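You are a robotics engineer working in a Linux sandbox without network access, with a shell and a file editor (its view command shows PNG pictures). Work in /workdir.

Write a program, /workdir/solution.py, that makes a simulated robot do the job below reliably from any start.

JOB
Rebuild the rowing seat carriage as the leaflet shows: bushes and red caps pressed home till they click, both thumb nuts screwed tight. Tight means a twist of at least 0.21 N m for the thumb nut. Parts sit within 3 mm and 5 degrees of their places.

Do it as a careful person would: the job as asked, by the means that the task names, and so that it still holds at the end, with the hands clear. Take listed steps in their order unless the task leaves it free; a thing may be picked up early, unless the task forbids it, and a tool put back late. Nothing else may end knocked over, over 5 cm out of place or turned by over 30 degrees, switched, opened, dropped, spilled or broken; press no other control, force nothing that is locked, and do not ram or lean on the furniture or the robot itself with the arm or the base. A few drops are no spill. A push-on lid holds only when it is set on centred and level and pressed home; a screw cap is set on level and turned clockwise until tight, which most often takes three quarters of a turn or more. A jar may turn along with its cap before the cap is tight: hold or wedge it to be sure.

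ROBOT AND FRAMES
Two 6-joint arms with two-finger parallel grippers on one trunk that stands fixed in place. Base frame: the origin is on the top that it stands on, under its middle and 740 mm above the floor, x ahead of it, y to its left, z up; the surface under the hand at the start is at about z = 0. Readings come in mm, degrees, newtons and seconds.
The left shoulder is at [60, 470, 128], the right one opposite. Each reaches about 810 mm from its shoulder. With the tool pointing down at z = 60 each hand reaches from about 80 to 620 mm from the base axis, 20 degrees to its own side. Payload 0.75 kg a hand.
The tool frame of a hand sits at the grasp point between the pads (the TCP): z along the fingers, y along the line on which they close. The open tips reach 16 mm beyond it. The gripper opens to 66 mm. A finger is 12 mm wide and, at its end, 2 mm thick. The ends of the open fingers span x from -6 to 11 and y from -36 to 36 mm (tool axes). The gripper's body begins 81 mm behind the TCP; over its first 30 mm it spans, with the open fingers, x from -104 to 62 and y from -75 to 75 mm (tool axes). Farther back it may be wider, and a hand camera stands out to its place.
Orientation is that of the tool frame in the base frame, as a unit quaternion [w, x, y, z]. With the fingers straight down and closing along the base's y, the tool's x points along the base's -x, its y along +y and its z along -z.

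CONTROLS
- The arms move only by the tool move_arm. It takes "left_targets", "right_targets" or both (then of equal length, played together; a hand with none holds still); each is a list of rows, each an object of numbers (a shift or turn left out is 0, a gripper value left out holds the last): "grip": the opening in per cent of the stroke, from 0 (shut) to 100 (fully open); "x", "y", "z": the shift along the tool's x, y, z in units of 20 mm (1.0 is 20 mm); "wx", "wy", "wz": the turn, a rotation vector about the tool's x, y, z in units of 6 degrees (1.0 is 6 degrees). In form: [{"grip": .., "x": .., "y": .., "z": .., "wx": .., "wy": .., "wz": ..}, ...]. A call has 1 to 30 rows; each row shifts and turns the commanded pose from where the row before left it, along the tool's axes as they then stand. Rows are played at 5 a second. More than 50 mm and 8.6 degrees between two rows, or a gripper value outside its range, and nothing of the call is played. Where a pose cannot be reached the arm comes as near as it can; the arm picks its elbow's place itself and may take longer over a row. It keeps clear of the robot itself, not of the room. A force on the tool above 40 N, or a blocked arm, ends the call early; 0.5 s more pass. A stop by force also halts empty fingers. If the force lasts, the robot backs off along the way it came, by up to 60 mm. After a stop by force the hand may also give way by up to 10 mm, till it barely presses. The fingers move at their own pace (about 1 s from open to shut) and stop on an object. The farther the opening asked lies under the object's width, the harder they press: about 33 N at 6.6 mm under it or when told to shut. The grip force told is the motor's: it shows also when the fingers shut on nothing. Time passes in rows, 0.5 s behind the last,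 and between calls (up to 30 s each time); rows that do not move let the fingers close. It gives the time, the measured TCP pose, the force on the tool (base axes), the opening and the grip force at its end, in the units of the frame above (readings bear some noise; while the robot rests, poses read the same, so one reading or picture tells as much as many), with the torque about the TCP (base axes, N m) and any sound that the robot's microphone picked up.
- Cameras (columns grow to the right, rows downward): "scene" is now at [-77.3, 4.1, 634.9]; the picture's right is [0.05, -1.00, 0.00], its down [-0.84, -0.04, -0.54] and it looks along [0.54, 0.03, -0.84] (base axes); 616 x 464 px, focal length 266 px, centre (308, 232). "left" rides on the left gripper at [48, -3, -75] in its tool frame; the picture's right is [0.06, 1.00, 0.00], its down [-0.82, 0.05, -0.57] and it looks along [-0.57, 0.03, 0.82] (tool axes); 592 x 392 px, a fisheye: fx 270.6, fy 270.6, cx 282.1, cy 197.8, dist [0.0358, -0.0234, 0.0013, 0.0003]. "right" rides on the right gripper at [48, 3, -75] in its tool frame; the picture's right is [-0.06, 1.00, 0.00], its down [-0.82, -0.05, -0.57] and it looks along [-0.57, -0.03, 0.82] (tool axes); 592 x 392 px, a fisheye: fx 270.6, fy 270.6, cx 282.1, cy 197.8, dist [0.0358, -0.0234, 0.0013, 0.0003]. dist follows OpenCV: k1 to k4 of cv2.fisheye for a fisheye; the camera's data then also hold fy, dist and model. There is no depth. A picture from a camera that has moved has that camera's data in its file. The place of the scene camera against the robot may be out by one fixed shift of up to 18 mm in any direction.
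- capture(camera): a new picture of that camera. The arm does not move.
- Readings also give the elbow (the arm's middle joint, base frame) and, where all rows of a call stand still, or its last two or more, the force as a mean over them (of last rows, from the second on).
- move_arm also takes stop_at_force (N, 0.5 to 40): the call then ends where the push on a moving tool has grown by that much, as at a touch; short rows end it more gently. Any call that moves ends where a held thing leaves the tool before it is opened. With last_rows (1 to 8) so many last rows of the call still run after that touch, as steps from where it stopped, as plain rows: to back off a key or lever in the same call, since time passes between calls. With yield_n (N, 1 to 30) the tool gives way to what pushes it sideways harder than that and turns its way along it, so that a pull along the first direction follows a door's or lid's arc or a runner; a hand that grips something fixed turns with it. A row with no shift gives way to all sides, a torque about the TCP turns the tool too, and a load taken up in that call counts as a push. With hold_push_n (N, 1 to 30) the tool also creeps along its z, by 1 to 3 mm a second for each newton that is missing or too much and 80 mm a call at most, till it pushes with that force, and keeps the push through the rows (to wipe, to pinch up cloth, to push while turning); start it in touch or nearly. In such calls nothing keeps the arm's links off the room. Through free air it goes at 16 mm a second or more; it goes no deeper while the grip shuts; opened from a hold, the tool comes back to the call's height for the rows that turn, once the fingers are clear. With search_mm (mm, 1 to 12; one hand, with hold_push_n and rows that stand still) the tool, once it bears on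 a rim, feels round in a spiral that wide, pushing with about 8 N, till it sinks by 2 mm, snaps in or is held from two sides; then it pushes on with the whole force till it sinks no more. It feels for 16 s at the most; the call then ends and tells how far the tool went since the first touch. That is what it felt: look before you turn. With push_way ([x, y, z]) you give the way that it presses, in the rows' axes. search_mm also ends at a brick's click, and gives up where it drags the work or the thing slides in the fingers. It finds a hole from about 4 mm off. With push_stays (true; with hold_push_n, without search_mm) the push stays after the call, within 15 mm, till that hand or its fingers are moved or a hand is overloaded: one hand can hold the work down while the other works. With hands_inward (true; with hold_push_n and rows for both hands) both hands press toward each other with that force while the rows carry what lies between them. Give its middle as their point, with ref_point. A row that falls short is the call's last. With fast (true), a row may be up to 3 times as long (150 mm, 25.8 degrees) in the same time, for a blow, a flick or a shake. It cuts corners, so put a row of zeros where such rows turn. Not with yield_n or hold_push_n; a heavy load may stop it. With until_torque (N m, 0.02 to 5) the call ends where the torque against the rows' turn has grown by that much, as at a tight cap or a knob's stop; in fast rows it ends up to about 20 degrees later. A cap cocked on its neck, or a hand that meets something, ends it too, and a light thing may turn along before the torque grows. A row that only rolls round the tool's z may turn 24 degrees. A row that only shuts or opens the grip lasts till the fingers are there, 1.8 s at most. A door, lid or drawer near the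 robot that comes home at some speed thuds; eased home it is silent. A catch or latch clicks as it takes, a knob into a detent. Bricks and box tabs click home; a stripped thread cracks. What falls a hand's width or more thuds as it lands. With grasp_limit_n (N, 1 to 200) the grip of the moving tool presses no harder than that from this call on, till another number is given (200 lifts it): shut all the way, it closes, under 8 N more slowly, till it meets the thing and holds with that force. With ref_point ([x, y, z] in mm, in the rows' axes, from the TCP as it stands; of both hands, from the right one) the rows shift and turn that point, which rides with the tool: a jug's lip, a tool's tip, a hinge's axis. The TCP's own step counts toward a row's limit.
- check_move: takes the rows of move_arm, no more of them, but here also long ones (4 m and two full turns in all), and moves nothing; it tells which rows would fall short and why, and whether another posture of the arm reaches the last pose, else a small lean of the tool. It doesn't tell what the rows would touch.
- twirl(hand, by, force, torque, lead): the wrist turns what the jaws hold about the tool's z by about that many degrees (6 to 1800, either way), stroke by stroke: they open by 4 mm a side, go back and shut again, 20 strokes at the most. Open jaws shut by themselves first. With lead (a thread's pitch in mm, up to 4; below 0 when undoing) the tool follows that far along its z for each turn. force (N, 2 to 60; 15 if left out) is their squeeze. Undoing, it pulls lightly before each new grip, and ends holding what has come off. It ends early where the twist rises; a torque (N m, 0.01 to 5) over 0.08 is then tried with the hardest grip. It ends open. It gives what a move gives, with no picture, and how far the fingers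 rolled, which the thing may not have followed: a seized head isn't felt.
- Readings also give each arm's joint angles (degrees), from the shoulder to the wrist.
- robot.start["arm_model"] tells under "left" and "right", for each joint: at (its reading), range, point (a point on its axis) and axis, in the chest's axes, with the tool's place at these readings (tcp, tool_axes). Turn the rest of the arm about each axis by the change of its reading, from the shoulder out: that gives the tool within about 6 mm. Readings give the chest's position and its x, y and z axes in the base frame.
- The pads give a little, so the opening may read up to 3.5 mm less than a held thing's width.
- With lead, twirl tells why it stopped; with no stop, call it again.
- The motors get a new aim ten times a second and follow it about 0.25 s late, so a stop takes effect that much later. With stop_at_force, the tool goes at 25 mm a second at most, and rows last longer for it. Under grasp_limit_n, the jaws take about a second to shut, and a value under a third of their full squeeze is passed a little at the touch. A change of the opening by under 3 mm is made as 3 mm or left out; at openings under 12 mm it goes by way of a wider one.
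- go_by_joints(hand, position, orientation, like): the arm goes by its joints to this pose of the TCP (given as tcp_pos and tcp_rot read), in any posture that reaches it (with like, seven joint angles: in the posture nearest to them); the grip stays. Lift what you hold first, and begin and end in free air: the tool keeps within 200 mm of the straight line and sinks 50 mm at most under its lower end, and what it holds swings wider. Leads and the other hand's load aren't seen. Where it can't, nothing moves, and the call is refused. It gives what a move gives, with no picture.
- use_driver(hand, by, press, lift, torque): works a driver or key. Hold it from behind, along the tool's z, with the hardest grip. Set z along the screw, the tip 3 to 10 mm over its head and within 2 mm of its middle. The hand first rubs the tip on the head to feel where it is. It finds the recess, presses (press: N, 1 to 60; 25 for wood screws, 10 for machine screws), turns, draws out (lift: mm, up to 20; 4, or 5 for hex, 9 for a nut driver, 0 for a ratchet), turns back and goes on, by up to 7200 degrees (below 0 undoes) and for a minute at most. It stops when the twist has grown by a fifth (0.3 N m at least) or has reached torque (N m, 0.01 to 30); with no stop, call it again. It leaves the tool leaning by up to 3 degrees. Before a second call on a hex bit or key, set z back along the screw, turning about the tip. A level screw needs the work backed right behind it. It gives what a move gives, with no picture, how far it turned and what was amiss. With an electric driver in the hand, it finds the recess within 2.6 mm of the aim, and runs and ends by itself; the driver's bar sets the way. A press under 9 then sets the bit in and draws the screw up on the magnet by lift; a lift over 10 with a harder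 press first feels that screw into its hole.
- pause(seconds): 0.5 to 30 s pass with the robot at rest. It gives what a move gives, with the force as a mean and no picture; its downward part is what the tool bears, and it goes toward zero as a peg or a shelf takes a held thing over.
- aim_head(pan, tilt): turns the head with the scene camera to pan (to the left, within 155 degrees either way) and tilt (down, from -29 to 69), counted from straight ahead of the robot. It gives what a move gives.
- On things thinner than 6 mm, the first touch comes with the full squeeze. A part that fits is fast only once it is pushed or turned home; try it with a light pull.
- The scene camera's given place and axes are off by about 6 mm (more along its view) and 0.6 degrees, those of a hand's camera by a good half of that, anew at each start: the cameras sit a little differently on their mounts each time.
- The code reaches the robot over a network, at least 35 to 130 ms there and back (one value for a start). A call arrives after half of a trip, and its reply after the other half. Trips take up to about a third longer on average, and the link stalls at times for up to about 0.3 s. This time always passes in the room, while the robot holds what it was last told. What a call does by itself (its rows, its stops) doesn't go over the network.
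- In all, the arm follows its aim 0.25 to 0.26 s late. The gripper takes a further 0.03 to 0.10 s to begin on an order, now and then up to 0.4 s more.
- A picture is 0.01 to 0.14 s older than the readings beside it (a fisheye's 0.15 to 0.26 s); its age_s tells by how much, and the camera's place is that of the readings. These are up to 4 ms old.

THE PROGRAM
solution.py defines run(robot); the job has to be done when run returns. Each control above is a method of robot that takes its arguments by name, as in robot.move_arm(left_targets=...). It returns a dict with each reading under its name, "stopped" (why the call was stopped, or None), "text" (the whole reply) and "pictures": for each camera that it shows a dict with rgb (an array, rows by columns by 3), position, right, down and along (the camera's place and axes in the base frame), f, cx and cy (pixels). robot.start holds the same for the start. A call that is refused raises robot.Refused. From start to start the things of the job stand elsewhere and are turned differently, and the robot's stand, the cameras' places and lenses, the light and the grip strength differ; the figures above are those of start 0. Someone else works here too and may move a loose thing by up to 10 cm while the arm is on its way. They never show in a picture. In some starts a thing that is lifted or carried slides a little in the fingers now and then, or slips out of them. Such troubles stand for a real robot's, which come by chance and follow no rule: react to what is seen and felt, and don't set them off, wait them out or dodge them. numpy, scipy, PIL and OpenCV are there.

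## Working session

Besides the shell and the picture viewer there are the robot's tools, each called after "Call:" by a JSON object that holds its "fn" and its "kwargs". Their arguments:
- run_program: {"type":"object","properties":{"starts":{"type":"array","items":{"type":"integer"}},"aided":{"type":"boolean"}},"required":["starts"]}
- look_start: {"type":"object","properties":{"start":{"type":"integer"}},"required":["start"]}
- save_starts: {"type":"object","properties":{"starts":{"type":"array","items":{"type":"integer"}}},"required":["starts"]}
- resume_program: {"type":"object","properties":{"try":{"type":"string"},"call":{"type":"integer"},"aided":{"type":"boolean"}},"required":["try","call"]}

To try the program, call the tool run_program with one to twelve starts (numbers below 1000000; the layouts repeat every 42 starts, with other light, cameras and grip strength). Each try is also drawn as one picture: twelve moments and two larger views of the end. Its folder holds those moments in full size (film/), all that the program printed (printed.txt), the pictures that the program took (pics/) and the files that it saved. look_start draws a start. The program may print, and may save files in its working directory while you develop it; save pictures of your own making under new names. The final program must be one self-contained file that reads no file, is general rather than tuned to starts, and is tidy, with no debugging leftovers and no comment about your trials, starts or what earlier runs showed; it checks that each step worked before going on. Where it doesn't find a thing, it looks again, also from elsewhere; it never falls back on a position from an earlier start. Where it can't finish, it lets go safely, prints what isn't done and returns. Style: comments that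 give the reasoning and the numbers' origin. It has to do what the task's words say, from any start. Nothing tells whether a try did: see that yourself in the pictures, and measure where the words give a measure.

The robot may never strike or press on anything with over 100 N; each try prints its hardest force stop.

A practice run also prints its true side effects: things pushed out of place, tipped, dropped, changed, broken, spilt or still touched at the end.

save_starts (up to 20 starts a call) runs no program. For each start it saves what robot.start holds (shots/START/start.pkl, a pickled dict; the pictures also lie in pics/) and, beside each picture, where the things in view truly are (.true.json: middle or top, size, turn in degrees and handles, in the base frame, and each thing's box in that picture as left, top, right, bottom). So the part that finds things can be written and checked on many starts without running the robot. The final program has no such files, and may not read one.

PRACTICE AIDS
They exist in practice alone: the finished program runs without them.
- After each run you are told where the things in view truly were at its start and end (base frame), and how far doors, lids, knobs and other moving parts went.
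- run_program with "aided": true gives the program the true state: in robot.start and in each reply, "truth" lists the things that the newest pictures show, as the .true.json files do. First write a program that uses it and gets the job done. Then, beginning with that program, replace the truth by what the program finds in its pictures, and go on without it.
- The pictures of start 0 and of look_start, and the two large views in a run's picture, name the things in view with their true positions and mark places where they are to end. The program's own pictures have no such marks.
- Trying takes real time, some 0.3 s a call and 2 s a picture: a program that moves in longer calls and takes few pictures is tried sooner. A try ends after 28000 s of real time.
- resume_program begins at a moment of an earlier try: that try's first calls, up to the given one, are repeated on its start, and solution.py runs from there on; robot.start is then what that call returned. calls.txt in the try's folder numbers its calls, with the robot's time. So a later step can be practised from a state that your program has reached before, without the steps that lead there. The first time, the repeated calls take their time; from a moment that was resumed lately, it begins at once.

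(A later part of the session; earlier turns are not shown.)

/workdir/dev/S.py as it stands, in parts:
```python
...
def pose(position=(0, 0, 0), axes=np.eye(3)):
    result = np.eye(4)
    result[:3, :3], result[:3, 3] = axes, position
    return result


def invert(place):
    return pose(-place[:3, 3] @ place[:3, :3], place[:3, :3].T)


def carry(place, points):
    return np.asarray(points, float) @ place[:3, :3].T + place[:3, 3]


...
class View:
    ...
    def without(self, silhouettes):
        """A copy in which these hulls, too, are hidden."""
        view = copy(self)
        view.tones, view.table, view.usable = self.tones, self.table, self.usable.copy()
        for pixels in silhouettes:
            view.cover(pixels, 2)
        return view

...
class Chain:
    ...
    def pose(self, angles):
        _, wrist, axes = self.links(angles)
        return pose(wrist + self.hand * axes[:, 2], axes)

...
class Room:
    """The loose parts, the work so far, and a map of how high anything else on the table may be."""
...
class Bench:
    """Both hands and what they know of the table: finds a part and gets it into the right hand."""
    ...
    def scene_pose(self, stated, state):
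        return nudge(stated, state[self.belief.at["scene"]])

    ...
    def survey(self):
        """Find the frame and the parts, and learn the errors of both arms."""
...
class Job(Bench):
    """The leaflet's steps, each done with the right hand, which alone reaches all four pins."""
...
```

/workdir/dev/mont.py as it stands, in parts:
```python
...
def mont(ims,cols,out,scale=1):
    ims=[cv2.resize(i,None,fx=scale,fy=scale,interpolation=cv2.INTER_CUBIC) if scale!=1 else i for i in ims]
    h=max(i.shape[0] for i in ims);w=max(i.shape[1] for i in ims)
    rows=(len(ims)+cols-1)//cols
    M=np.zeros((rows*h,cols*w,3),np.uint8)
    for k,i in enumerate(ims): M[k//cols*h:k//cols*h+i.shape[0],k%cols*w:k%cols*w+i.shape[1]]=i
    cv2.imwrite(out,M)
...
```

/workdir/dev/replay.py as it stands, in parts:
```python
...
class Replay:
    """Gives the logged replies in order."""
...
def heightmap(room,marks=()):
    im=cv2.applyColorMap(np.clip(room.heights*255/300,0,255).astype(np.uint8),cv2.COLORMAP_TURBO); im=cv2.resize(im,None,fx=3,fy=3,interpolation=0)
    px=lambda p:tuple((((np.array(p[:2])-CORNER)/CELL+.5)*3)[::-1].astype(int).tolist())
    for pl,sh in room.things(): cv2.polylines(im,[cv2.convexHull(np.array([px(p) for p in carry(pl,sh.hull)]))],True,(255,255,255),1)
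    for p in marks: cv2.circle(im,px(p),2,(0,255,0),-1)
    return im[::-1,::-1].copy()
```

```bash
cd /workdir; cat build.py dev/devhead.py; ls dev; cat dev/ed.py dev/log.py dev/replay.py dev/pics.py dev/sumr.py dev/tr.py
```

```text
import glob,sys
body=''.join(open(f).read() for f in sorted(glob.glob('/workdir/src/*.py')))
clean=''.join(l for l in body.splitlines(True) if '#DEV' not in l)
open('/workdir/dev/S.py','w').write(body+'\ndef say(*a,**k): print(*a)\ndef keep(*a,**k): pass\ndef checkpoint(*a): pass\ndef logged(r): return r\n')
if len(sys.argv)>1:
    open('/workdir/solution.py','w').write(clean if sys.argv[1]=='final' else body+'\n\n'+open('/workdir/dev/devhead.py').read()+(open(sys.argv[1]).read() if sys.argv[1]!='dev' else ''))
import sys,pickle,traceback; sys.path.insert(0,'/workdir/dev')
from log import Log
np.set_printoptions(precision=1,suppress=True,linewidth=220)
_notes=open('notes.txt','w'); _log=[None]
def say(*a):
    L=_log[0]
    print(f"[{L.n} p{L.pics} t{L.t:.0f}]",*[f"{x:.2f}" if isinstance(x,(float,np.floating)) else x for x in a],file=_notes,flush=True)
def logged(robot):
    _log[0]=Log(robot); return _log[0]
_kept=open('kept.pkl','wb')
def keep(tag,view,**k):
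    pickle.dump(dict(tag=tag,n=view.n,pose=view.pose,usable=np.packbits(view.usable>0),**k),_kept); _kept.flush()
_init=View.__init__
def _new(s,p): _init(s,p); s.n=_log[0].n
View.__init__=_new
def _plain(job):
    def parts(ps): return [(p.kind.name,p.place,p.score,p.close) for p in ps]
    r=job.room
    return dict(mean=job.belief.mean,cov=job.belief.cov,fitted=parts(r.fitted),loose=parts(r.loose),upset=[k.name for k in r.upset],heights=r.heights.astype(np.float16),top=r.top,
      hands=[dict({k:getattr(h,k) for k in('angles','command','sure','way','lag','lag_cov','bias')},reading={k:v for k,v in h.reading.items() if k not in('pictures','truth')}) for h in job.hands])
_cp=open('states.pkl','wb')
def checkpoint(job,done):
    pickle.dump((done,_log[0].n,_plain(job)),_cp); _cp.flush()
_run=run
def run(robot):
    try: _run(robot)
    except Exception: say(traceback.format_exc()); print('CRASH')
S.py
__pycache__
devhead.py
e1.py
e2.py
e3.py
ed.py
fits.py
head0.py
kin.py
log.py
mont.py
pics.py
replay.py
shape.py
stops.py
sumr.py
t1.py
t10.py
t11.py
t12.py
t13.py
t14.py
t15.py
t16.py
t17.py
t18.py
t19.py
t2.py
t20.py
t21.py
t22.py
t23.py
t24.py
t25.py
t26.py
t27.py
t28.py
t29.py
t3.py
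t30.py
t31.py
t32.py
t33.py
t34.py
t35.py
t36.py
t37.py
t38.py
t39.py
t4.py
t40.py
t41.py
t42.py
t43.py
t44.py
t45.py
t46.py
t47.py
t48.py
t49.py
t5.py
t50.py
t51.py
t52.py
t6.py
t7.py
t8.py
t9.py
tr.py
truth.py
vis0.py
x1.py
x2.py
x3.py
x4.py
x5.py
x6.py
def sub(f,a,b):
    f='/workdir/src/'+f.removesuffix('.py')+'.py' if '/' not in f else f
    s=open(f).read(); assert s.count(a)==1,(f,a,s.count(a)); open(f,'w').write(s.replace(a,b))
def between(f,a,b,new):
    f='/workdir/src/'+f.removesuffix('.py')+'.py' if '/' not in f else f
    s=open(f).read(); i=s.index(a); j=s.index(b,i) if b else len(s); open(f,'w').write(s[:i]+new+s[j:])
import pickle,time
class Log:
    """Records every call and reply of a practice run."""
    def __init__(s,robot):
        s.r=robot; s.start=robot.start; s.Refused=robot.Refused; s.f=open('log.pkl','wb'); pickle.dump(('start',{},robot.start),s.f)
        s.n=0; s.t=0; s.pics=0; s.truth=None
    def __getattr__(s,n):
        f=getattr(s.r,n)
        def g(**k):
            try: r=f(**k)
            except s.Refused as e:
                s.n+=1; pickle.dump((n,k,{'refused':str(e)}),s.f); raise
            s.n+=1; s.t=r.get('time_s',s.t); s.pics+=n=='capture'; s.truth=r.get('truth')
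            pickle.dump((n,k,r),s.f); s.f.flush(); return r
        return g
def read(path):
    out=[];f=open(path,'rb')
    while True:
        try: out.append(pickle.load(f))
        except (EOFError,pickle.UnpicklingError): return out
import sys; sys.path.insert(0,'/workdir/dev')
from S import *; from log import read
np.set_printoptions(precision=2,suppress=True,linewidth=200)
def jac(ch,q):
    return np.array([step_to(ch.pose(q+d),ch.pose(q)) for d in .01*np.eye(6)]).T/.01
def torques(ch,q,r,h):
    J=jac(ch,q); return (J[:3].T@np.array(r[h+'_force'])/1000+np.radians(J[3:]).T@np.array(r[h+'_torque']))*57.296
def commands(L,h):
    """yield (index, name, args, reply, list of commanded poses)"""
    cmd=None
    for i,(n,k,r) in enumerate(L):
        path=[]
        if n=='go_by_joints' and k['hand']==h:
            w,x,y,z=k['orientation']; cmd=pose(k['position'],Rotation.from_quat([x,y,z,w]).as_matrix()); path=[cmd]
        elif n=='move_arm' and h+'_targets' in k and cmd is not None:
            for row in k[h+'_targets']:
                cmd=cmd@pose([20*row.get(a,0) for a in 'xyz'],turn([6*row.get(a,0) for a in('wx','wy','wz')])); path.append(cmd)
        if path: yield i,n,k,r,path
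def crop(v,pix,size=360,gam=1,pts=(),pad=8):
    lo,hi=pix.min(0),pix.max(0); c=np.round((lo+hi)/2); s=int((hi-lo).max()/2+pad)
    im=cv2.getRectSubPix(v.rgb,(2*s+1,2*s+1),tuple(map(float,c)))
    im=cv2.resize((255*(im[:,:,::-1]/255.)**gam).astype(np.uint8),(size,size),interpolation=cv2.INTER_CUBIC); k=size/(2*s+1)
    for u in pts: cv2.circle(im,tuple((((u-c+s+.5)*k-.5)*16).astype(int)),14,(0,255,0),-1,cv2.LINE_AA,4)
    return im[::-1,::-1].copy() if v.dist is not None else im
def hand_view(L,i,arms):
    """view of capture i with the given arms' beliefs"""
    h=L[i][1]['camera']; a=arms[h]; r=[x[2] for x in L[:i] if h+'_tcp_pos' in x[2]][-1]; a.note(r)
    class R:
        def capture(s,camera): return L[i][2]
    a.robot=R(); return a.picture()
def new_arms(L):
    class R: start=L[0][2]
    b=Belief(); arms={h:Arm(R,h,b) for h in('left','right')}
    for h,a in arms.items(): a.find_fingers(R.start['pictures'][h])
    return arms
class End(BaseException): pass
class Replay:
    """Gives the logged replies in order."""
    class Refused(Exception): pass
    def __init__(s,run,stop=10**9):
        import glob
        s.L=read(glob.glob(f'/workdir/runs/{run}/log.pkl')[0]); s.start=s.L[0][2]; s.n=0; s.stop=stop
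    def __getattr__(s,n):
        def g(**k):
            s.n+=1
            if s.n>=len(s.L) or s.n>s.stop or s.L[s.n][0]!=n: s.n-=1; s.asked=n,k; raise End()
            if 'refused' in s.L[s.n][2]: raise s.Refused(s.L[s.n][2]['refused'])
            return s.L[s.n][2]
        return g
def heightmap(room,marks=()):
    im=cv2.applyColorMap(np.clip(room.heights*255/300,0,255).astype(np.uint8),cv2.COLORMAP_TURBO); im=cv2.resize(im,None,fx=3,fy=3,interpolation=0)
    px=lambda p:tuple((((np.array(p[:2])-CORNER)/CELL+.5)*3)[::-1].astype(int).tolist())
    for pl,sh in room.things(): cv2.polylines(im,[cv2.convexHull(np.array([px(p) for p in carry(pl,sh.hull)]))],True,(255,255,255),1)
    for p in marks: cv2.circle(im,px(p),2,(0,255,0),-1)
    return im[::-1,::-1].copy()
import sys,cv2,glob,numpy as np
from mont import mont
from log import read
ims=[]
for spec in sys.argv[3:]:
    run,ns=spec.split(':'); L=read(f'/workdir/runs/{run}/log.pkl')
    for n in ns.split(','):
        (c,p),=L[int(n)][2]['pictures'].items(); i=p['rgb'][:,:,::-1].copy()
        if c!='scene': i=i[::-1,::-1].copy()
        cv2.putText(i,run+' '+n,(3,14),0,.5,(0,255,255),1); ims.append(i)
mont(ims,int(sys.argv[1]),'/workdir/tmp/a.png',float(sys.argv[2]))
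import sys,glob,re
for d in sorted(glob.glob(f'/workdir/runs/{sys.argv[1]}_start*'),key=lambda d:int(d.split('start')[-1])):
    L=open(d+'/notes.txt').read().splitlines()
    step='';out=[]
    for l in L:
        if 'STEP' in l: step=l.split('STEP')[1].strip()
        if 'TROUBLE' in l or 'Error' in l or 'refused' in l: out.append(f'   {step}: {l[:130]}')
    print(d.split('/')[-1],'last step',step,L[-1][:24], open(d+'/printed.txt').read().strip()[:150]); print(*out,sep='\n') if out else None
import sys
from log import read
# tr.py RUN NAME: true track of the things of that name, whenever it changes
L=read(f'/workdir/runs/{sys.argv[1]}/log.pkl'); last=None; seen=set()
lo,hi=(int(a) for a in sys.argv[3:5]) if len(sys.argv)>3 else (0,1e9)
for i,(n,k,r) in enumerate(L):
    T=r.get('truth')
    if not T or not lo<=i<=hi: continue
    T=T if isinstance(T,list) else T
    if i==0 and len(sys.argv)>5: print(T)
    def things(T):
        if isinstance(T,dict): return [t for v in T.values() for t in things(v)] if 'name' not in T else [T]
        if isinstance(T,list): return [t for v in T for t in things(v)]
        return []
    for t in things(T):
        if sys.argv[2] in t['name']:
            key=(tuple(round(c/4) for c in t['centre']),round(t['tilt']/10))
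            if key not in seen: seen.add(key); print(i,n,t['name'],t['centre'],'tilt',t['tilt'],'yaw',t['yaw'],t['foot_top_z'])
```

```bash
cd /workdir; ls -la runs/020_start11 runs/020_start11/film | head -50; python3 dev/sumr.py 020; cat dev/truth.py dev/t31.py dev/fits.py dev/mont.py
```

```text
runs/020_start11:
total 134352
drwxr-xr-x  4 agent agent      4096 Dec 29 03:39 .
drwxr-xr-x 54 agent agent      4096 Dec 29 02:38 ..
-rw-r--r--  1 agent agent     14861 Jan  1  1970 calls.txt
drwxr-xr-x  2 agent agent      4096 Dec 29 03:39 film
-rw-r--r--  1 agent agent   1249509 Jan  1  1970 film.png
-rw-r--r--  1 agent agent   5235085 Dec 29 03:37 kept.pkl
-rw-r--r--  1 agent agent 127409855 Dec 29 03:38 log.pkl
-rw-r--r--  1 agent agent     54164 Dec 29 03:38 notes.txt
drwxr-xr-x  2 agent agent     16384 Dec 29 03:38 pics
-rw-r--r--  1 agent agent       212 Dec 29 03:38 printed.txt
-rw-r--r--  1 agent agent    108793 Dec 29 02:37 solution.py
-rw-r--r--  1 agent agent   3440776 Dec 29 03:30 states.pkl

runs/020_start11/film:
total 2804
drwxr-xr-x 2 agent agent   4096 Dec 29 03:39 .
drwxr-xr-x 4 agent agent   4096 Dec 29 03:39 ..
-rw-r--r-- 1 agent agent 261981 Jan  1  1970 00_0s.png
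-rw-r--r-- 1 agent agent 223932 Jan  1  1970 01_51s.png
-rw-r--r-- 1 agent agent 225492 Jan  1  1970 02_119s.png
-rw-r--r-- 1 agent agent 251038 Jan  1  1970 03_200s.png
-rw-r--r-- 1 agent agent 221080 Jan  1  1970 04_300s.png
-rw-r--r-- 1 agent agent 222876 Jan  1  1970 05_451s.png
-rw-r--r-- 1 agent agent 220980 Jan  1  1970 06_692s.png
-rw-r--r-- 1 agent agent 223120 Jan  1  1970 07_827s.png
-rw-r--r-- 1 agent agent 246398 Jan  1  1970 08_940s.png
-rw-r--r-- 1 agent agent 246524 Jan  1  1970 09_1107s.png
-rw-r--r-- 1 agent agent 246155 Jan  1  1970 10_1183s.png
-rw-r--r-- 1 agent agent 245993 Jan  1  1970 11_1257s.png
020_start10 last step 14 push cap [660 p161 t1152]    chec 
   5 bronze bush: [208 p62 t397] TROUBLE the arm is in its own way
   11 thumb nut: [448 p120 t786] TROUBLE the thumb nut has not taken its thread
   11 thumb nut: [470 p126 t826] TROUBLE the thumb nut has not taken its thread
020_start11 last step 12 thumb nut [709 p172 t1253] TROUBLE Stopped: stopped in row 10 (left hand): the force on the tool passed its limit at 54 N (the readings are from after the stop); the commanded pose is n
   2 seat roller: [109 p28 t194] TROUBLE stopped in row 1 (right hand): the held thing left the tool; the commanded pose is now the measured one
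   2 seat roller: [127 p34 t234] TROUBLE stopped in row 12 (left hand): the held thing left the tool; the commanded pose is now the measured one
   3 seat roller: [174 p47 t333] TROUBLE the fingers met something above the seat roller
   3 seat roller: [209 p55 t400] TROUBLE stopped in row 5 (right hand): the held thing left the tool; the commanded pose is now the measured one
   7 guide roller: [387 p95 t700] TROUBLE stopped in row 7 (left hand): the arm was blocked (hand on something outside); the commanded pose is now th
   11 thumb nut: [538 p133 t935] TROUBLE stopped in row 13 (right hand): the held thing left the tool; the commanded pose is now the measured one
   12 thumb nut: [637 p145 t1102] TROUBLE stopped in row 15 (left hand): the force on the tool passed its limit at 40 N (the readings are from afte
   12 thumb nut: [643 p147 t1115] TROUBLE stopped in row 10 (left hand): the force on the tool passed its limit at 47 N (the readings are from afte
   12 thumb nut: [651 p150 t1137] TROUBLE the arm is in its own way
   12 thumb nut: [657 p152 t1151] TROUBLE stopped in row 5 (left hand): the force on the tool passed its limit at 42 N (the readings are from after
   12 thumb nut: [663 p154 t1165] TROUBLE stopped in row 10 (left hand): the force on the tool passed its limit at 47 N (the readings are from afte
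   12 thumb nut: [669 p156 t1178] TROUBLE stopped in row 10 (left hand): the force on the tool passed its limit at 47 N (the readings are from afte
   12 thumb nut: [675 p158 t1190] TROUBLE stopped in row 5 (left hand): the force on the tool passed its limit at 46 N (the readings are from after
   12 thumb nut: [681 p160 t1204] TROUBLE stopped in row 8 (left hand): the force on the tool passed its limit at 45 N (the readings are from after
   12 thumb nut: [701 p169 t1236] TROUBLE stopped in row 6 (left hand): the force on the tool passed its limit at 49 N (the readings are from after
   12 thumb nut: [709 p172 t1253] TROUBLE stopped in row 10 (left hand): the force on the tool passed its limit at 54 N (the readings are from afte
020_start12 last step 14 push cap [917 p236 t1690]    chec 
   1 spacer ring: [93 p29 t204] TROUBLE the fingers missed the spacer ring
   1 spacer ring: [141 p47 t322] TROUBLE stopped in row 4 (left hand): the force on the tool passed its limit at 42 N (the readings are from after t
   1 spacer ring: [142 p47 t323] TROUBLE stopped in row 3 (left hand): the held thing left the tool; the commanded pose is now the measured one
   12 thumb nut: [565 p142 t1039] TROUBLE stopped in row 6 (right hand): the held thing left the tool; the commanded pose is now the measured one
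   12 thumb nut: [590 p152 t1086] TROUBLE the fingers missed the thumb nut
   12 thumb nut: [609 p159 t1126] TROUBLE the fingers missed the thumb nut
   12 thumb nut: [624 p164 t1160] TROUBLE the fingers missed the thumb nut
   12 thumb nut: [640 p170 t1206] TROUBLE the arm is in its own way
   12 thumb nut: [652 p174 t1230] TROUBLE the fingers met something above the thumb nut
   12 thumb nut: [672 p180 t1269] TROUBLE the fingers missed the thumb nut
   12 thumb nut: [711 p191 t1345] TROUBLE the thumb nut has not taken its thread
   12 thumb nut: [739 p200 t1392] TROUBLE the thumb nut is not on its pin
020_start13 last step 10 side plate [577 p187 t1026] TROUBLE Stopped: the side plate is not found. Not done: side plate, thumb nut, thumb nut, push cap, push cap.
   3 seat roller: [162 p47 t325] TROUBLE the fingers missed the seat roller
   10 side plate: [415 p102 t728] TROUBLE the side plate has slipped from the fingers
   10 side plate: [441 p115 t777] TROUBLE the side plate is not found
   10 side plate: [458 p124 t808] TROUBLE the side plate is not found
   10 side plate: [475 p133 t839] TROUBLE the side plate is not found
   10 side plate: [492 p142 t870] TROUBLE the side plate is not found
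   10 side plate: [509 p151 t901] TROUBLE the side plate is not found
   10 side plate: [526 p160 t932] TROUBLE the side plate is not found
   10 side plate: [543 p169 t963] TROUBLE the side plate is not found
   10 side plate: [560 p178 t994] TROUBLE the side plate is not found
   10 side plate: [577 p187 t1026] TROUBLE the side plate is not found
020_start14 last step 14 push cap [603 p123 t966]    check 
020_start15 last step 14 push cap [609 p130 t984]    check 
   12 thumb nut: [437 p97 t718] TROUBLE the arm is in its own way
   12 thumb nut: [443 p99 t727] TROUBLE the arm is in its own way
   12 thumb nut: [449 p101 t736] TROUBLE the arm is in its own way
   12 thumb nut: [455 p103 t747] TROUBLE the arm is in its own way
   12 thumb nut: [461 p105 t758] TROUBLE the arm is in its own way
   12 thumb nut: [467 p107 t770] TROUBLE the arm is in its own way
   12 thumb nut: [473 p109 t784] TROUBLE the arm is in its own way
   13 push cap: [578 p123 t942] TROUBLE the arm is in its own way
020_start16 last step 3 seat roller [404 p136 t904] TROUBLE  Stopped: stopped in row 11 (left hand): the force on the tool passed its limit at 57 N (the readings are from after the stop); the commanded pose is n
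   3 seat roller: [112 p32 t200] TROUBLE stopped in row 15 (left hand): the force on the tool passed its limit at 42 N (the readings are from after 
   3 seat roller: [154 p49 t298] TROUBLE the fingers missed the seat roller
   3 seat roller: [208 p71 t445] TROUBLE stopped in row 7 (left hand): the arm was blocked (hand on something outside); the commanded pose is now th
   3 seat roller: [223 p75 t476] TROUBLE the fingers missed the seat roller
   3 seat roller: [274 p95 t603] TROUBLE the fingers missed the seat roller
   3 seat roller: [289 p99 t634] TROUBLE the fingers missed the seat roller
   3 seat roller: [338 p115 t752] TROUBLE the fingers missed the seat roller
   3 seat roller: [357 p119 t790] TROUBLE the fingers missed the seat roller
   3 seat roller: [378 p126 t840] TROUBLE the fingers met something above the seat roller
   3 seat roller: [404 p136 t904] TROUBLE stopped in row 11 (left hand): the force on the tool passed its limit at 57 N (the readings are from after
020_start17 last step 1 spacer ring [119 p36 t259] TROUBLE s Stopped: stopped in row 19 (right hand): the arm was blocked (hand on something outside); the commanded pose is now the measured one. Not done: spacer
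   1 spacer ring: [65 p18 t122] TROUBLE stopped in row 18 (right hand): the force on the tool passed its limit at 50 N (the readings are from after 
   1 spacer ring: [71 p20 t137] TROUBLE stopped in row 18 (right hand): the force on the tool passed its limit at 40 N (the readings are from after 
   1 spacer ring: [77 p22 t152] TROUBLE stopped in row 18 (right hand): the force on the tool passed its limit at 49 N (the readings are from after 
   1 spacer ring: [83 p24 t168] TROUBLE stopped in row 18 (right hand): the force on the tool passed its limit at 53 N (the readings are from after 
   1 spacer ring: [89 p26 t183] TROUBLE stopped in row 18 (right hand): the force on the tool passed its limit at 54 N (the readings are from after 
   1 spacer ring: [95 p28 t198] TROUBLE stopped in row 19 (right hand): the force on the tool passed its limit at 57 N (the readings are from after 
   1 spacer ring: [101 p30 t213] TROUBLE stopped in row 18 (right hand): the force on the tool passed its limit at 51 N (the readings are from after
   1 spacer ring: [107 p32 t228] TROUBLE stopped in row 18 (right hand): the force on the tool passed its limit at 52 N (the readings are from after
   1 spacer ring: [113 p34 t243] TROUBLE stopped in row 18 (right hand): the force on the tool passed its limit at 50 N (the readings are from after
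   1 spacer ring: [119 p36 t259] TROUBLE stopped in row 19 (right hand): the arm was blocked (hand on something outside); the commanded pose is now 
020_start18 last step 14 push cap [596 p119 t965]    check 
   14 push cap: [584 p117 t949] TROUBLE the arm is in its own way
020_start19 last step 3 seat roller [471 p141 t1057] TROUBLE Stopped: the fingers missed the seat roller. Not done: seat roller, bronze bush, bronze bush, guide roller, guide roller, spacer sleeve, spacer sleeve
   3 seat roller: [223 p62 t430] TROUBLE the fingers missed the seat roller
   3 seat roller: [248 p71 t495] TROUBLE the fingers missed the seat roller
   3 seat roller: [311 p93 t630] TROUBLE the fingers met something above the seat roller
   3 seat roller: [356 p108 t746] TROUBLE the fingers missed the seat roller
   3 seat roller: [373 p112 t796] TROUBLE the fingers missed the seat roller
   3 seat roller: [392 p117 t847] TROUBLE the fingers missed the seat roller
   3 seat roller: [418 p125 t918] TROUBLE the fingers missed the seat roller
   3 seat roller: [434 p130 t962] TROUBLE the fingers met something above the seat roller
   3 seat roller: [452 p135 t1009] TROUBLE the fingers missed the seat roller
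   3 seat roller: [471 p141 t1057] TROUBLE the fingers missed the seat roller
import json,pickle,numpy as np
def truth(s):
    out=[]
    for c in ['scene','left','right']:
        for t in json.load(open(f'/workdir/shots/{s}/pics/000_{c}.true.json'))['things']:
            if not any(o['name']==t['name'] and o.get('centre')==t.get('centre') for o in out): out.append(t)
    return out
def start(s): return pickle.load(open(f'/workdir/shots/{s}/start.pkl','rb'))
if __name__=='__main__':
    import collections
    for s in range(44):
        T=truth(s); d=start(s)
        f=[t for t in T if t['name']=='carriage frame']; p=[t for t in T if t['name']=='side plate']
        print(s,len(T),'F',[(t['centre'],t['yaw'],t['size']) for t in f],'P',[(t['centre'],t['yaw'],t['tilt'],t['foot_top_z']) for t in p], d['left_tcp_pos'],d['right_tcp_pos'])
    print(collections.Counter((t['name'],tuple(t['size']),t['tilt'],tuple(t['foot_top_z'])) for s in range(44) for t in truth(s) if t['name']!='side plate'))
from replay import *
from mont import mont
import time
def kept_views(run,tag):
    L=read(f'/workdir/runs/{run}/log.pkl'); out=[]
    for k in read(f'/workdir/runs/{run}/kept.pkl'):
        if k['tag']!=tag: continue
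        (c,p),=L[k['n']][2]['pictures'].items(); v=View(p); v.pose=k['pose']; v.usable=np.unpackbits(k['usable'])[:v.usable.size].reshape(v.usable.shape).astype(np.float32); v.n=k['n']; out.append((v,k))
    return out
if __name__=='__main__':
  ims=[]
  for s in(0,3,7):
    for v,k in kept_views(f'015_start{s}','plate'):
        t=time.time(); fits=[]
        for yaw in(0,180):
            place=k['place']@pose(axes=turn(Z*yaw)); po=lambda st:invert(v.pose)@nudge(place,st)
            mean,cov=np.zeros(6),np.diag(np.square([8,8,8,6,6,4.]))
            st=search_edges(v,PLATE.edges(po(mean)),po,mean,cov,likeness(v,'grey'),(12,8,5,3,2))
            f=fit_edges(v,PLATE.edges,po,mean,cov,(5,3,2,1.5),state=st); fits.append((f.share,nudge(place,f.state),f))
        b=max(fits,key=lambda x:x[0]); P=b[1]
        print(s,v.n,[round(x[0],2) for x in fits],b[2].count,carry(P,[0,0,11]),P[:3,2]*57.3,round(heading(P[:3,0]),1),step_to(P,k['place'])[:3],round(time.time()-t,2))
        c=invert(v.pose)@P; px=v.pixels(carry(c,PLATE.edges(c).points)); ims.append(crop(v,np.clip(px,0,[592,392]),450,.8,px))
  mont(ims,4,'/workdir/tmp/a.png')
"""python3 fits.py COLS SIZE run:n1,n2 ... : crops with the kept part fits drawn (raw | overlay)"""
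import sys
from replay import *
from mont import mont
from t31 import kept_views
K={k.name:k for k in KINDS+[PLATE]}
ims=[]
for spec in sys.argv[3:]:
    run,ns=spec.split(':'); kv=kept_views(run,'part')
    for n in map(int,ns.split(',')):
        c=[(v,k) for v,k in kv if v.n==n]
        if not c: print('none',run,n); continue
        v,k=max(c,key=lambda x:x[1]['share']); kind=K[k['kind']]; P=invert(k['eye'])@k['result']
        px=v.pixels(carry(P,kind.edges(P).points)); hull=np.clip(v.pixels(carry(P,kind.hull)),0,[592,392])
        for pts in((),px):
            im=crop(v,hull,int(sys.argv[2]),.55,pts,pad=14); cv2.putText(im,f"{run[4:]} {n} {k['share']:.2f}",(3,14),0,.5,(0,255,255),1); ims.append(im)
mont(ims,int(sys.argv[1]),'/workdir/tmp/a.png')
import cv2,sys,numpy as np
def mont(ims,cols,out,scale=1):
    ims=[cv2.resize(i,None,fx=scale,fy=scale,interpolation=cv2.INTER_CUBIC) if scale!=1 else i for i in ims]
    h=max(i.shape[0] for i in ims);w=max(i.shape[1] for i in ims)
    rows=(len(ims)+cols-1)//cols
    M=np.zeros((rows*h,cols*w,3),np.uint8)
    for k,i in enumerate(ims): M[k//cols*h:k//cols*h+i.shape[0],k%cols*w:k%cols*w+i.shape[1]]=i
    cv2.imwrite(out,M)
if __name__=='__main__':
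    out,cols,scale=sys.argv[1],int(sys.argv[2]),float(sys.argv[3])
    ims=[]
    for f in sys.argv[4:]:
        i=cv2.imread(f); cv2.putText(i,f.split('/')[-1][:-4],(3,14),0,.45,(0,255,255),1); ims.append(i)
    mont(ims,cols,out,scale)
```

```bash
cd /workdir/dev; cat > t53.py <<'E'
from replay import *
from mont import mont
ims=[]
for s in sys.argv[1:]:
    R=Replay(f'020_start{s}'); job=Job(R)
    import S; S.say=lambda *a:None
    views=[]
    st=Bench.study
    def study(self,v): views.append(v); st(self,v)
    Bench.study=study
    job.survey(); Bench.study=st
    im=heightmap(job.room,[p.middle for p in job.room.loose if p.score<=.68]); im=cv2.resize(im,None,fx=.7,fy=.7,interpolation=cv2.INTER_AREA)
    ims+=[views[0].rgb[:,:,::-1].astype(np.uint8),im]
mont(ims,2,'/workdir/tmp/a.png')
E
python3 t53.py 11 17 12
```

```text
(no output)
```

View /workdir/tmp/a.png

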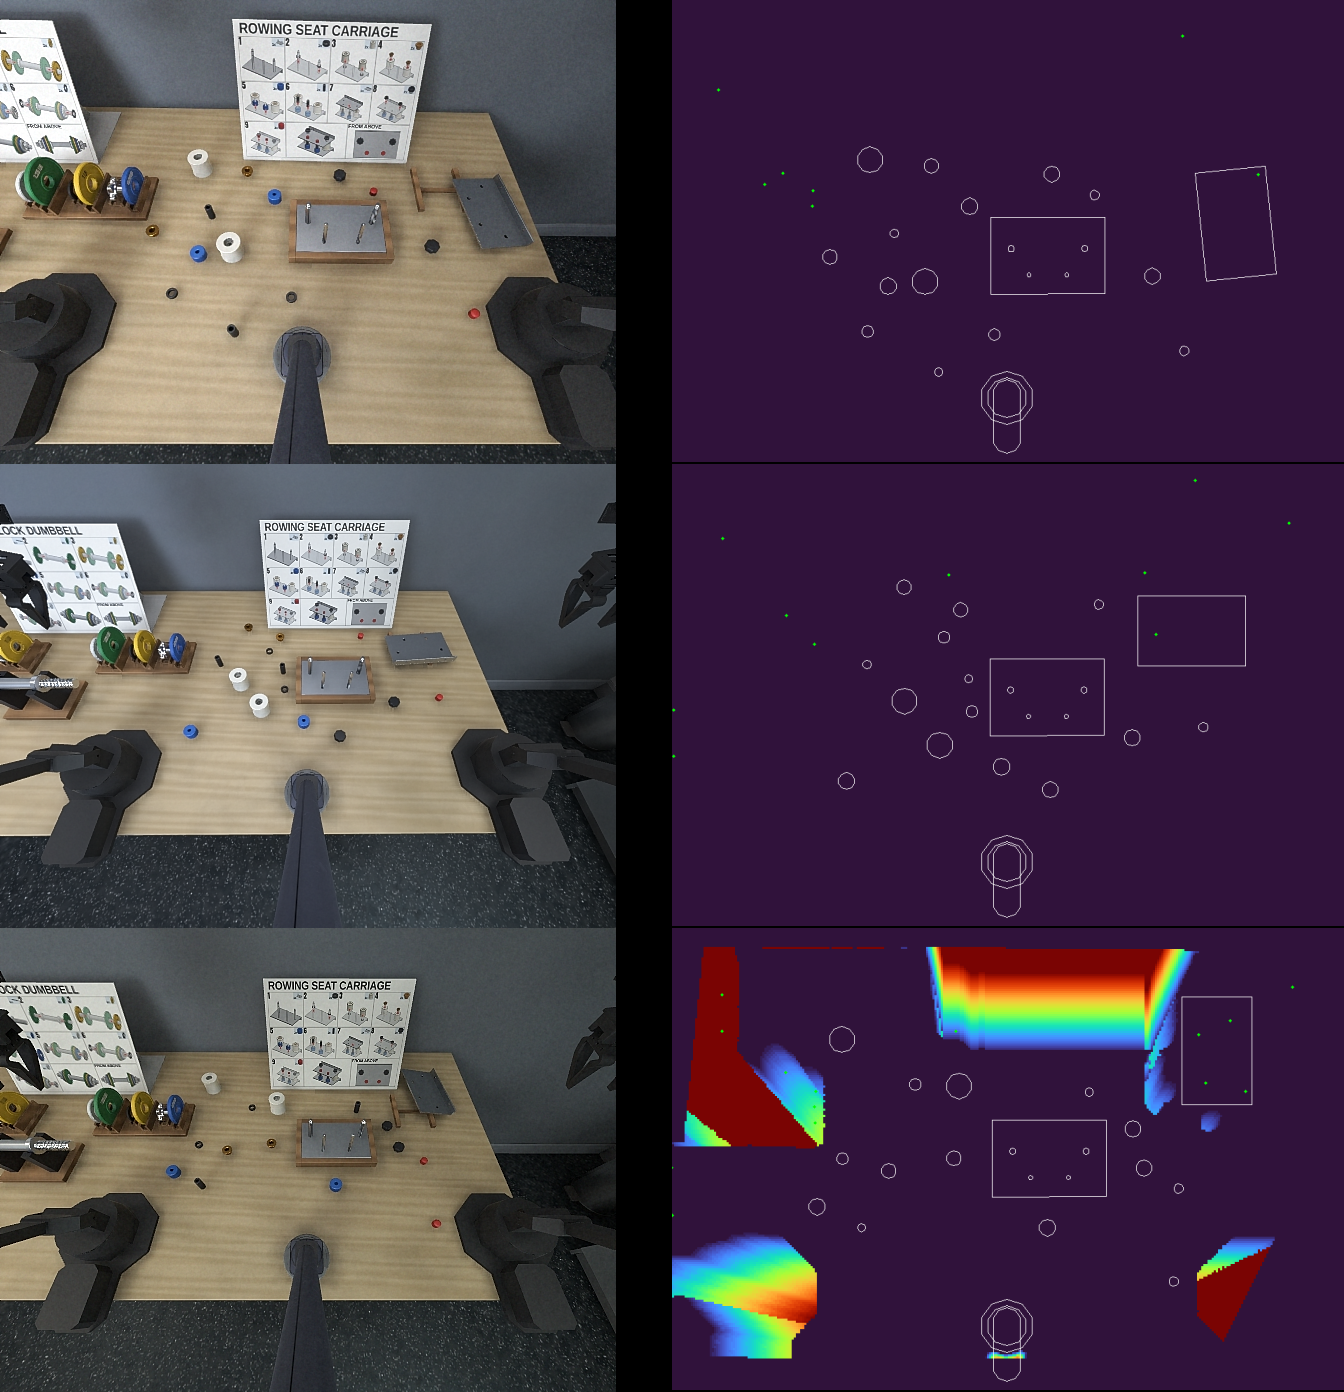

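```bash
cd /workdir/dev; cat > t54.py <<'E'
from replay import *
import S; S.say=lambda *a:None
for s in range(10,20):
    R=Replay(f'020_start{s}'); job=Job(R)
    views=[]
    st=Bench.study
    def study(self,v): views.append(v); st(self,v)
    Bench.study=study
    job.survey(); Bench.study=st
    v=views[0].without([]); v.pose=job.scene_pose(v.pose,job.belief.mean)
    pl,sh=Room.MAST[2]; z=carry(invert(v.pose),carry(pl,sh.hull))[:,2]
    print(s,v.focal,v.rgb.shape,v.pose[:3,3],'mast min depth',z.min().round(1),'map>50:',(job.room.heights>50).sum())
E
python3 t54.py
```

```text
10 [245.9 245.9] (464, 616, 3) [-75.42   6.96 624.71] mast min depth -2.0 map>50: 14697
11 [317.4 317.4] (464, 616, 3) [-81.09  -4.73 627.68] mast min depth 3.3 map>50: 0
12 [252.2 252.2] (464, 616, 3) [-84.63  -4.63 620.12] mast min depth -1.5 map>50: 11736
13 [248.9 248.9] (464, 616, 3) [-73.57   5.7  623.33] mast min depth -4.5 map>50: 12529
14 [236. 236.] (464, 616, 3) [-79.2   -4.69 625.17] mast min depth 0.2 map>50: 0
15 [262.4 262.4] (464, 616, 3) [-87.89   6.08 625.05] mast min depth 4.5 map>50: 0
16 [313.5 313.5] (464, 616, 3) [-83.42   5.66 630.3 ] mast min depth 6.5 map>50: 0
17 [250.6 250.6] (464, 616, 3) [-87.67   1.82 628.47] mast min depth 7.4 map>50: 0
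18 [318.6 318.6] (464, 616, 3) [-87.04   3.51 630.92] mast min depth 9.0 map>50: 0
19 [265.1 265.1] (464, 616, 3) [-74.55   9.   621.6 ] mast min depth -5.2 map>50: 10666
```

```bash
cd /workdir/dev; cat stops.py; python3 stops.py 020_start15 020_start10 020_start18 | cut -c1-260; cd ..; for s in 10 11 12 13 14 15 18; do echo == $s; awk '/STEP 10/,/STEP 11/' runs/020_start$s/notes.txt | grep -E "load|reach|search|check|TROUBLE" | head -12 | cut -c1-170; done
```

```text
import sys
from replay import *
for run in sys.argv[1:]:
    L=read(f'/workdir/runs/{run}/log.pkl')
    for i,(n,k,r) in enumerate(L):
        if 'text' not in r: continue
        s=(r['stopped'] or '') if 'stopped' in r else ''
        own=[l for l in r['text'].splitlines() if 'out of reach' in l]
        if own or 'limit' in s or 'blocked' in s or 'left the' in s:
            h='left' if 'left_targets' in k or k.get('hand')=='left' else 'right'
            T=read_pose(r,h); print(run,i,h,T[:3,3].round(),'yaw',heading(-T[:3,0]).round(),'z',T[:3,2],r[h+'_force'],r[h+'_joint angles'],(own[0][62:190] if own else s[11:80]))
020_start15 220 right [ 330. -194.  106.] yaw 88.0 z [ 0.    0.03 -1.  ] [0.1, -0.7, 4.1] [45.2, 8.4, 0.0, 103.3, 1.0, 67.1, -42.8] row 9 (right hand): the force on the tool passed its limit at 44 N (t
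020_start15 437 right [ 141. -367.   76.] yaw 42.0 z [-0.    0.02 -1.  ] [-0.2, 0.9, 0.6] [50.3, -39.7, 0.0, 153.5, 0.9, 65.6, 7.7]  3 (row 3: the arm would meet the robot's body; short by 8.0 mm and 0.0 degrees)
020_start15 443 right [ 139. -366.  100.] yaw 88.0 z [-0.    0.03 -1.  ] [-0.1, 0.9, 0.4] [51.3, -42.7, 0.0, 149.9, 1.1, 71.7, -37.1]  1 (row 1: the arm would meet the robot's body; short by 6.0 mm and 1.0 degrees)
020_start15 449 right [ 139. -366.  102.] yaw -3.0 z [-0.    0.02 -1.  ] [1.4, 0.4, 1.2] [51.3, -42.8, 0.0, 149.7, 1.1, 72.1, 53.5]  1 (row 1: the arm would meet the robot's body; short by 5.0 mm and 0.0 degrees)
020_start15 455 right [ 139. -365.  101.] yaw 132.0 z [-0.    0.02 -1.  ] [0.1, 0.0, 0.3] [51.8, -42.4, 0.0, 149.6, 0.8, 71.9, -80.9]  1 (row 1: the arm would meet the robot's body; short by 6.0 mm and 1.0 degrees)
020_start15 461 right [ 140. -366.  101.] yaw -47.0 z [-0.    0.02 -1.  ] [1.2, 0.1, 0.9] [51.3, -42.5, 0.0, 149.6, 1.0, 71.9, 98.3]  1 (row 1: the arm would meet the robot's body; short by 6.0 mm and 0.0 degrees)
020_start15 467 right [ 139. -366.  101.] yaw 178.0 z [-0.    0.02 -1.  ] [0.2, 2.5, 1.1] [51.5, -42.5, 0.0, 149.7, 0.8, 71.9, -126.5]  1 (row 1: the arm would meet the robot's body; short by 5.0 mm and 1.0 degrees)
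020_start15 473 right [ 142. -367.   84.] yaw -93.0 z [-0.    0.02 -1.  ] [-1.1, 1.4, 1.1] [50.3, -40.5, 0.0, 152.3, 0.9, 67.4, 142.6]  3 (row 3: the arm would meet the robot's body; short by 14.0 mm and 0.0 degrees)
020_start15 578 right [280. -94. 111.] yaw -46.0 z [-0.02  0.05 -1.  ] [-0.3, -2.0, 0.2] [58.6, 16.8, 0.0, 90.2, 2.6, 71.5, 103.8]  1 (row 1: the arm can't take that pose from this posture; short by 0.0 mm and 3.0 degrees)
020_start10 208 left [445.  74. 190.] yaw -47.0 z [ 0.02 -0.02 -1.  ] [-2.2, 2.2, -0.8] [45.8, 50.7, 0.0, 16.2, 0.0, 111.3, -1.0] 1 (row 1: the arm is stretched; short by 26.0 mm and 2.0 degrees)
020_start10 252 right [ 331. -202.  106.] yaw 90.0 z [-0.01 -0.02 -1.  ] [-0.9, 0.0, 3.6] [44.9, 9.0, 0.0, 102.4, -0.3, 69.7, -45.3] row 10 (right hand): the force on the tool passed its limit at 45 N (
020_start18 246 right [ 331. -142.  105.] yaw 92.0 z [ 0.03  0.01 -1.  ] [-0.5, -1.2, 2.3] [50.9, 15.2, 0.0, 93.7, -1.1, 69.6, -40.8] row 10 (right hand): the force on the tool passed its limit at 42 N (
020_start18 584 right [ 279. -109.  110.] yaw 54.0 z [ 0.02 -0.01 -1.  ] [-0.8, -1.1, -0.5] [59.5, 15.2, 0.0, 92.7, -1.5, 71.9, 6.3]  1 (row 1: the arm can't take that pose from this posture; short by 0.0 mm and 3.0 degrees)
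== 10
[396 p106 t701]    reach [1.  0.4 1. ] [-0.2 -1.5  0.2] [-0.1, 0.9, 1.4] 
[399 p107 t704]    load side plate 0.66 [ 3.7 57.  21.7] [  0.7   0.9 -57.3] 3.50
[401 p108 t710]    load side plate 0.95 [ 3.6 56.9 21.5] [  0.6   0.9 -57.3] 3.50
[405 p109 t716]    load side plate 0.91 [ 3.6 56.8 21.5] [  0.3   0.9 -57.3] 3.50
[408 p109 t721]    reach [-0.5 -1.  -3.5] [ 0.5 -0.2  0.2] [-0.5, 1.4, 4.0] 
[411 p110 t725]    check 0.83 [-1.8 -0.7  1.   1.   0.  -0.9]
== 11
[510 p125 t892]    reach [ 1.6 -0.3  0.6] [-1.3 -1.1  0.2] [0.3, -0.6, 1.4] 
[513 p126 t894]    load side plate 0.89 [ 0.2 57.1 21.4] [  1.2   1.1 -57.3] 3.50
[515 p127 t899]    load side plate 0.96 [-0.4 56.8 21.1] [  1.2   1.3 -57.3] 3.50
[518 p128 t903]    load side plate 0.95 [-0.4 56.7 20.8] [  1.    1.6 -57.3] 3.50
[522 p128 t910]    reach [ 0.3  0.  -3.8] [1.3 0.6 0.5] [0.1, 0.3, 6.2] 
[525 p129 t913]    check 0.78 [-0.1 -0.1  1.3 -0.5 -0.5 -0.1]
== 12
[479 p129 t897]    reach [-0.2 -0.9  1.3] [-1.5 -1.4  0. ] [0.5, -0.1, 1.3] 
[482 p130 t900]    load side plate 0.90 [ 2.3 57.2 21.2] [  1.7   1.  -57.3] 3.60
[484 p131 t905]    load side plate 0.98 [ 1.9 56.8 20.1] [  1.7   1.7 -57.3] 3.60
[486 p132 t908]    load side plate 0.94 [ 1.8 56.7 19.9] [  1.6   1.7 -57.3] 3.60
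[491 p132 t916]    reach [-0.3 -0.1 -4.7] [ 1.1 -0.5  0.1] [-0.6, 0.0, 7.2] 
[492 p132 t918]    reach [-0.4  0.  -4.3] [ 1.1 -0.4  0.1] [4.1, 5.4, 2.1] 
[495 p133 t921]    check 0.83 [ 0.8 -0.4  3.3  0.3 -2.4 -0.3]
== 13
[400 p99 t706]    reach [-0.2 -1.5 -1.7] [ 0.4 -0.8  0.2] [-1.9, 0.6, 5.1] 
[403 p100 t708]    load side plate 0.61 [  3.3 -58.7  21.8] [ -2.1  -0.4 -57.3] 3.60
[405 p101 t713]    load side plate 0.85 [  3.3 -58.9  22. ] [ -2.   -0.7 -57.3] 3.60
[407 p102 t716]    load side plate 0.74 [  3.4 -58.9  22.1] [ -1.9  -0.7 -57.3] 3.60
[414 p102 t727]    reach [-1. -1. -9.] [ 0.1 -0.1  0.1] [-1.5, -4.9, 8.2] 
[415 p102 t728]    reach [-1.1 -1.2 -5.1] [ 0.4 -1.   0. ] [0.6, -2.5, 11.0] 
[415 p102 t728] TROUBLE the side plate has slipped from the fingers
[417 p103 t730]    check 0.40 [ 6.6  0.1 -4.6  0.7 -2.1 -0.2]
[419 p104 t734]    check 0.35 [  2.    0.1 -13.    0.3   0.3   0.1]
[421 p105 t737]    check 0.39 [  3.5  -0.1 -13.2   0.4  -2.4   0.1]
[441 p115 t777] TROUBLE the side plate is not found
[458 p124 t808] TROUBLE the side plate is not found
== 14
[382 p93 t621]    reach [-0.8  1.8  0.2] [ 1.7 -0.6 -0.1] [0.3, 0.1, 1.4] 
[385 p94 t624]    load side plate 0.70 [  4.5 -57.   21. ] [ -0.2  -1.7 -57.3] 3.50
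[387 p95 t628]    load side plate 0.80 [  4.4 -56.9  20.5] [ -0.3  -2.  -57.3] 3.50
[390 p96 t633]    load side plate 0.84 [  4.3 -56.4  19.5] [ -0.5  -2.6 -57.2] 3.50
[393 p96 t638]    reach [-1.2  0.8 -5.5] [0.9 0.3 0.1] [-3.9, -4.6, 3.9] 
[394 p96 t640]    reach [-0.9  0.2 -4.9] [ 0.8 -0.1  0.4] [-3.5, -4.9, 7.6] 
[397 p97 t644]    check 0.80 [-0.1 -0.1  1.2  0.2 -0.9 -0.1]
== 15
[354 p85 t578]    reach [-0.9  0.8 -0.2] [ 0.3 -1.5  0.6] [0.8, -0.2, 1.0] 
[357 p86 t581]    load side plate 0.66 [  2.  -57.1  20.8] [  0.6  -0.4 -57.3] 3.60
[359 p87 t588]    load side plate 0.80 [  2.1 -57.4  20.3] [  0.7  -1.5 -57.3] 3.60
[362 p88 t592]    load side plate 0.85 [  2.2 -57.3  20. ] [  0.8  -1.7 -57.3] 3.60
[365 p88 t597]    reach [ 0.6 -0.5 -5.2] [ 1.2 -0.1  0.3] [-2.5, -0.8, 6.8] 
[366 p88 t599]    reach [ 0.4 -0.4 -4.2] [ 1.4 -0.3  0.2] [-1.8, -1.2, 12.8] 
[369 p89 t602]    check 0.66 [ 0.1  0.1  2.2 -0.  -0.7  0.1]
== 18
[366 p87 t614]    reach [ 1.3 -0.1  0.9] [-0.8 -2.  -0.1] [1.2, 0.5, 0.5] 
[369 p88 t617]    load side plate 0.87 [ 1.6 56.9 21.4] [ -1.2   1.  -57.3] 3.50
[371 p89 t621]    load side plate 0.88 [ 1.6 57.  21.2] [ -1.1   0.9 -57.3] 3.50
[374 p90 t625]    load side plate 0.91 [ 1.6 56.7 20.5] [ -1.1   1.3 -57.3] 3.50
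[379 p90 t633]    reach [ 0.  -0.8 -3.6] [ 0.6 -0.4  0.4] [0.9, 2.8, 7.0] 
[382 p91 t636]    check 0.75 [ 0.6 -0.6  3.1 -0.2 -1.6 -0.1]
```

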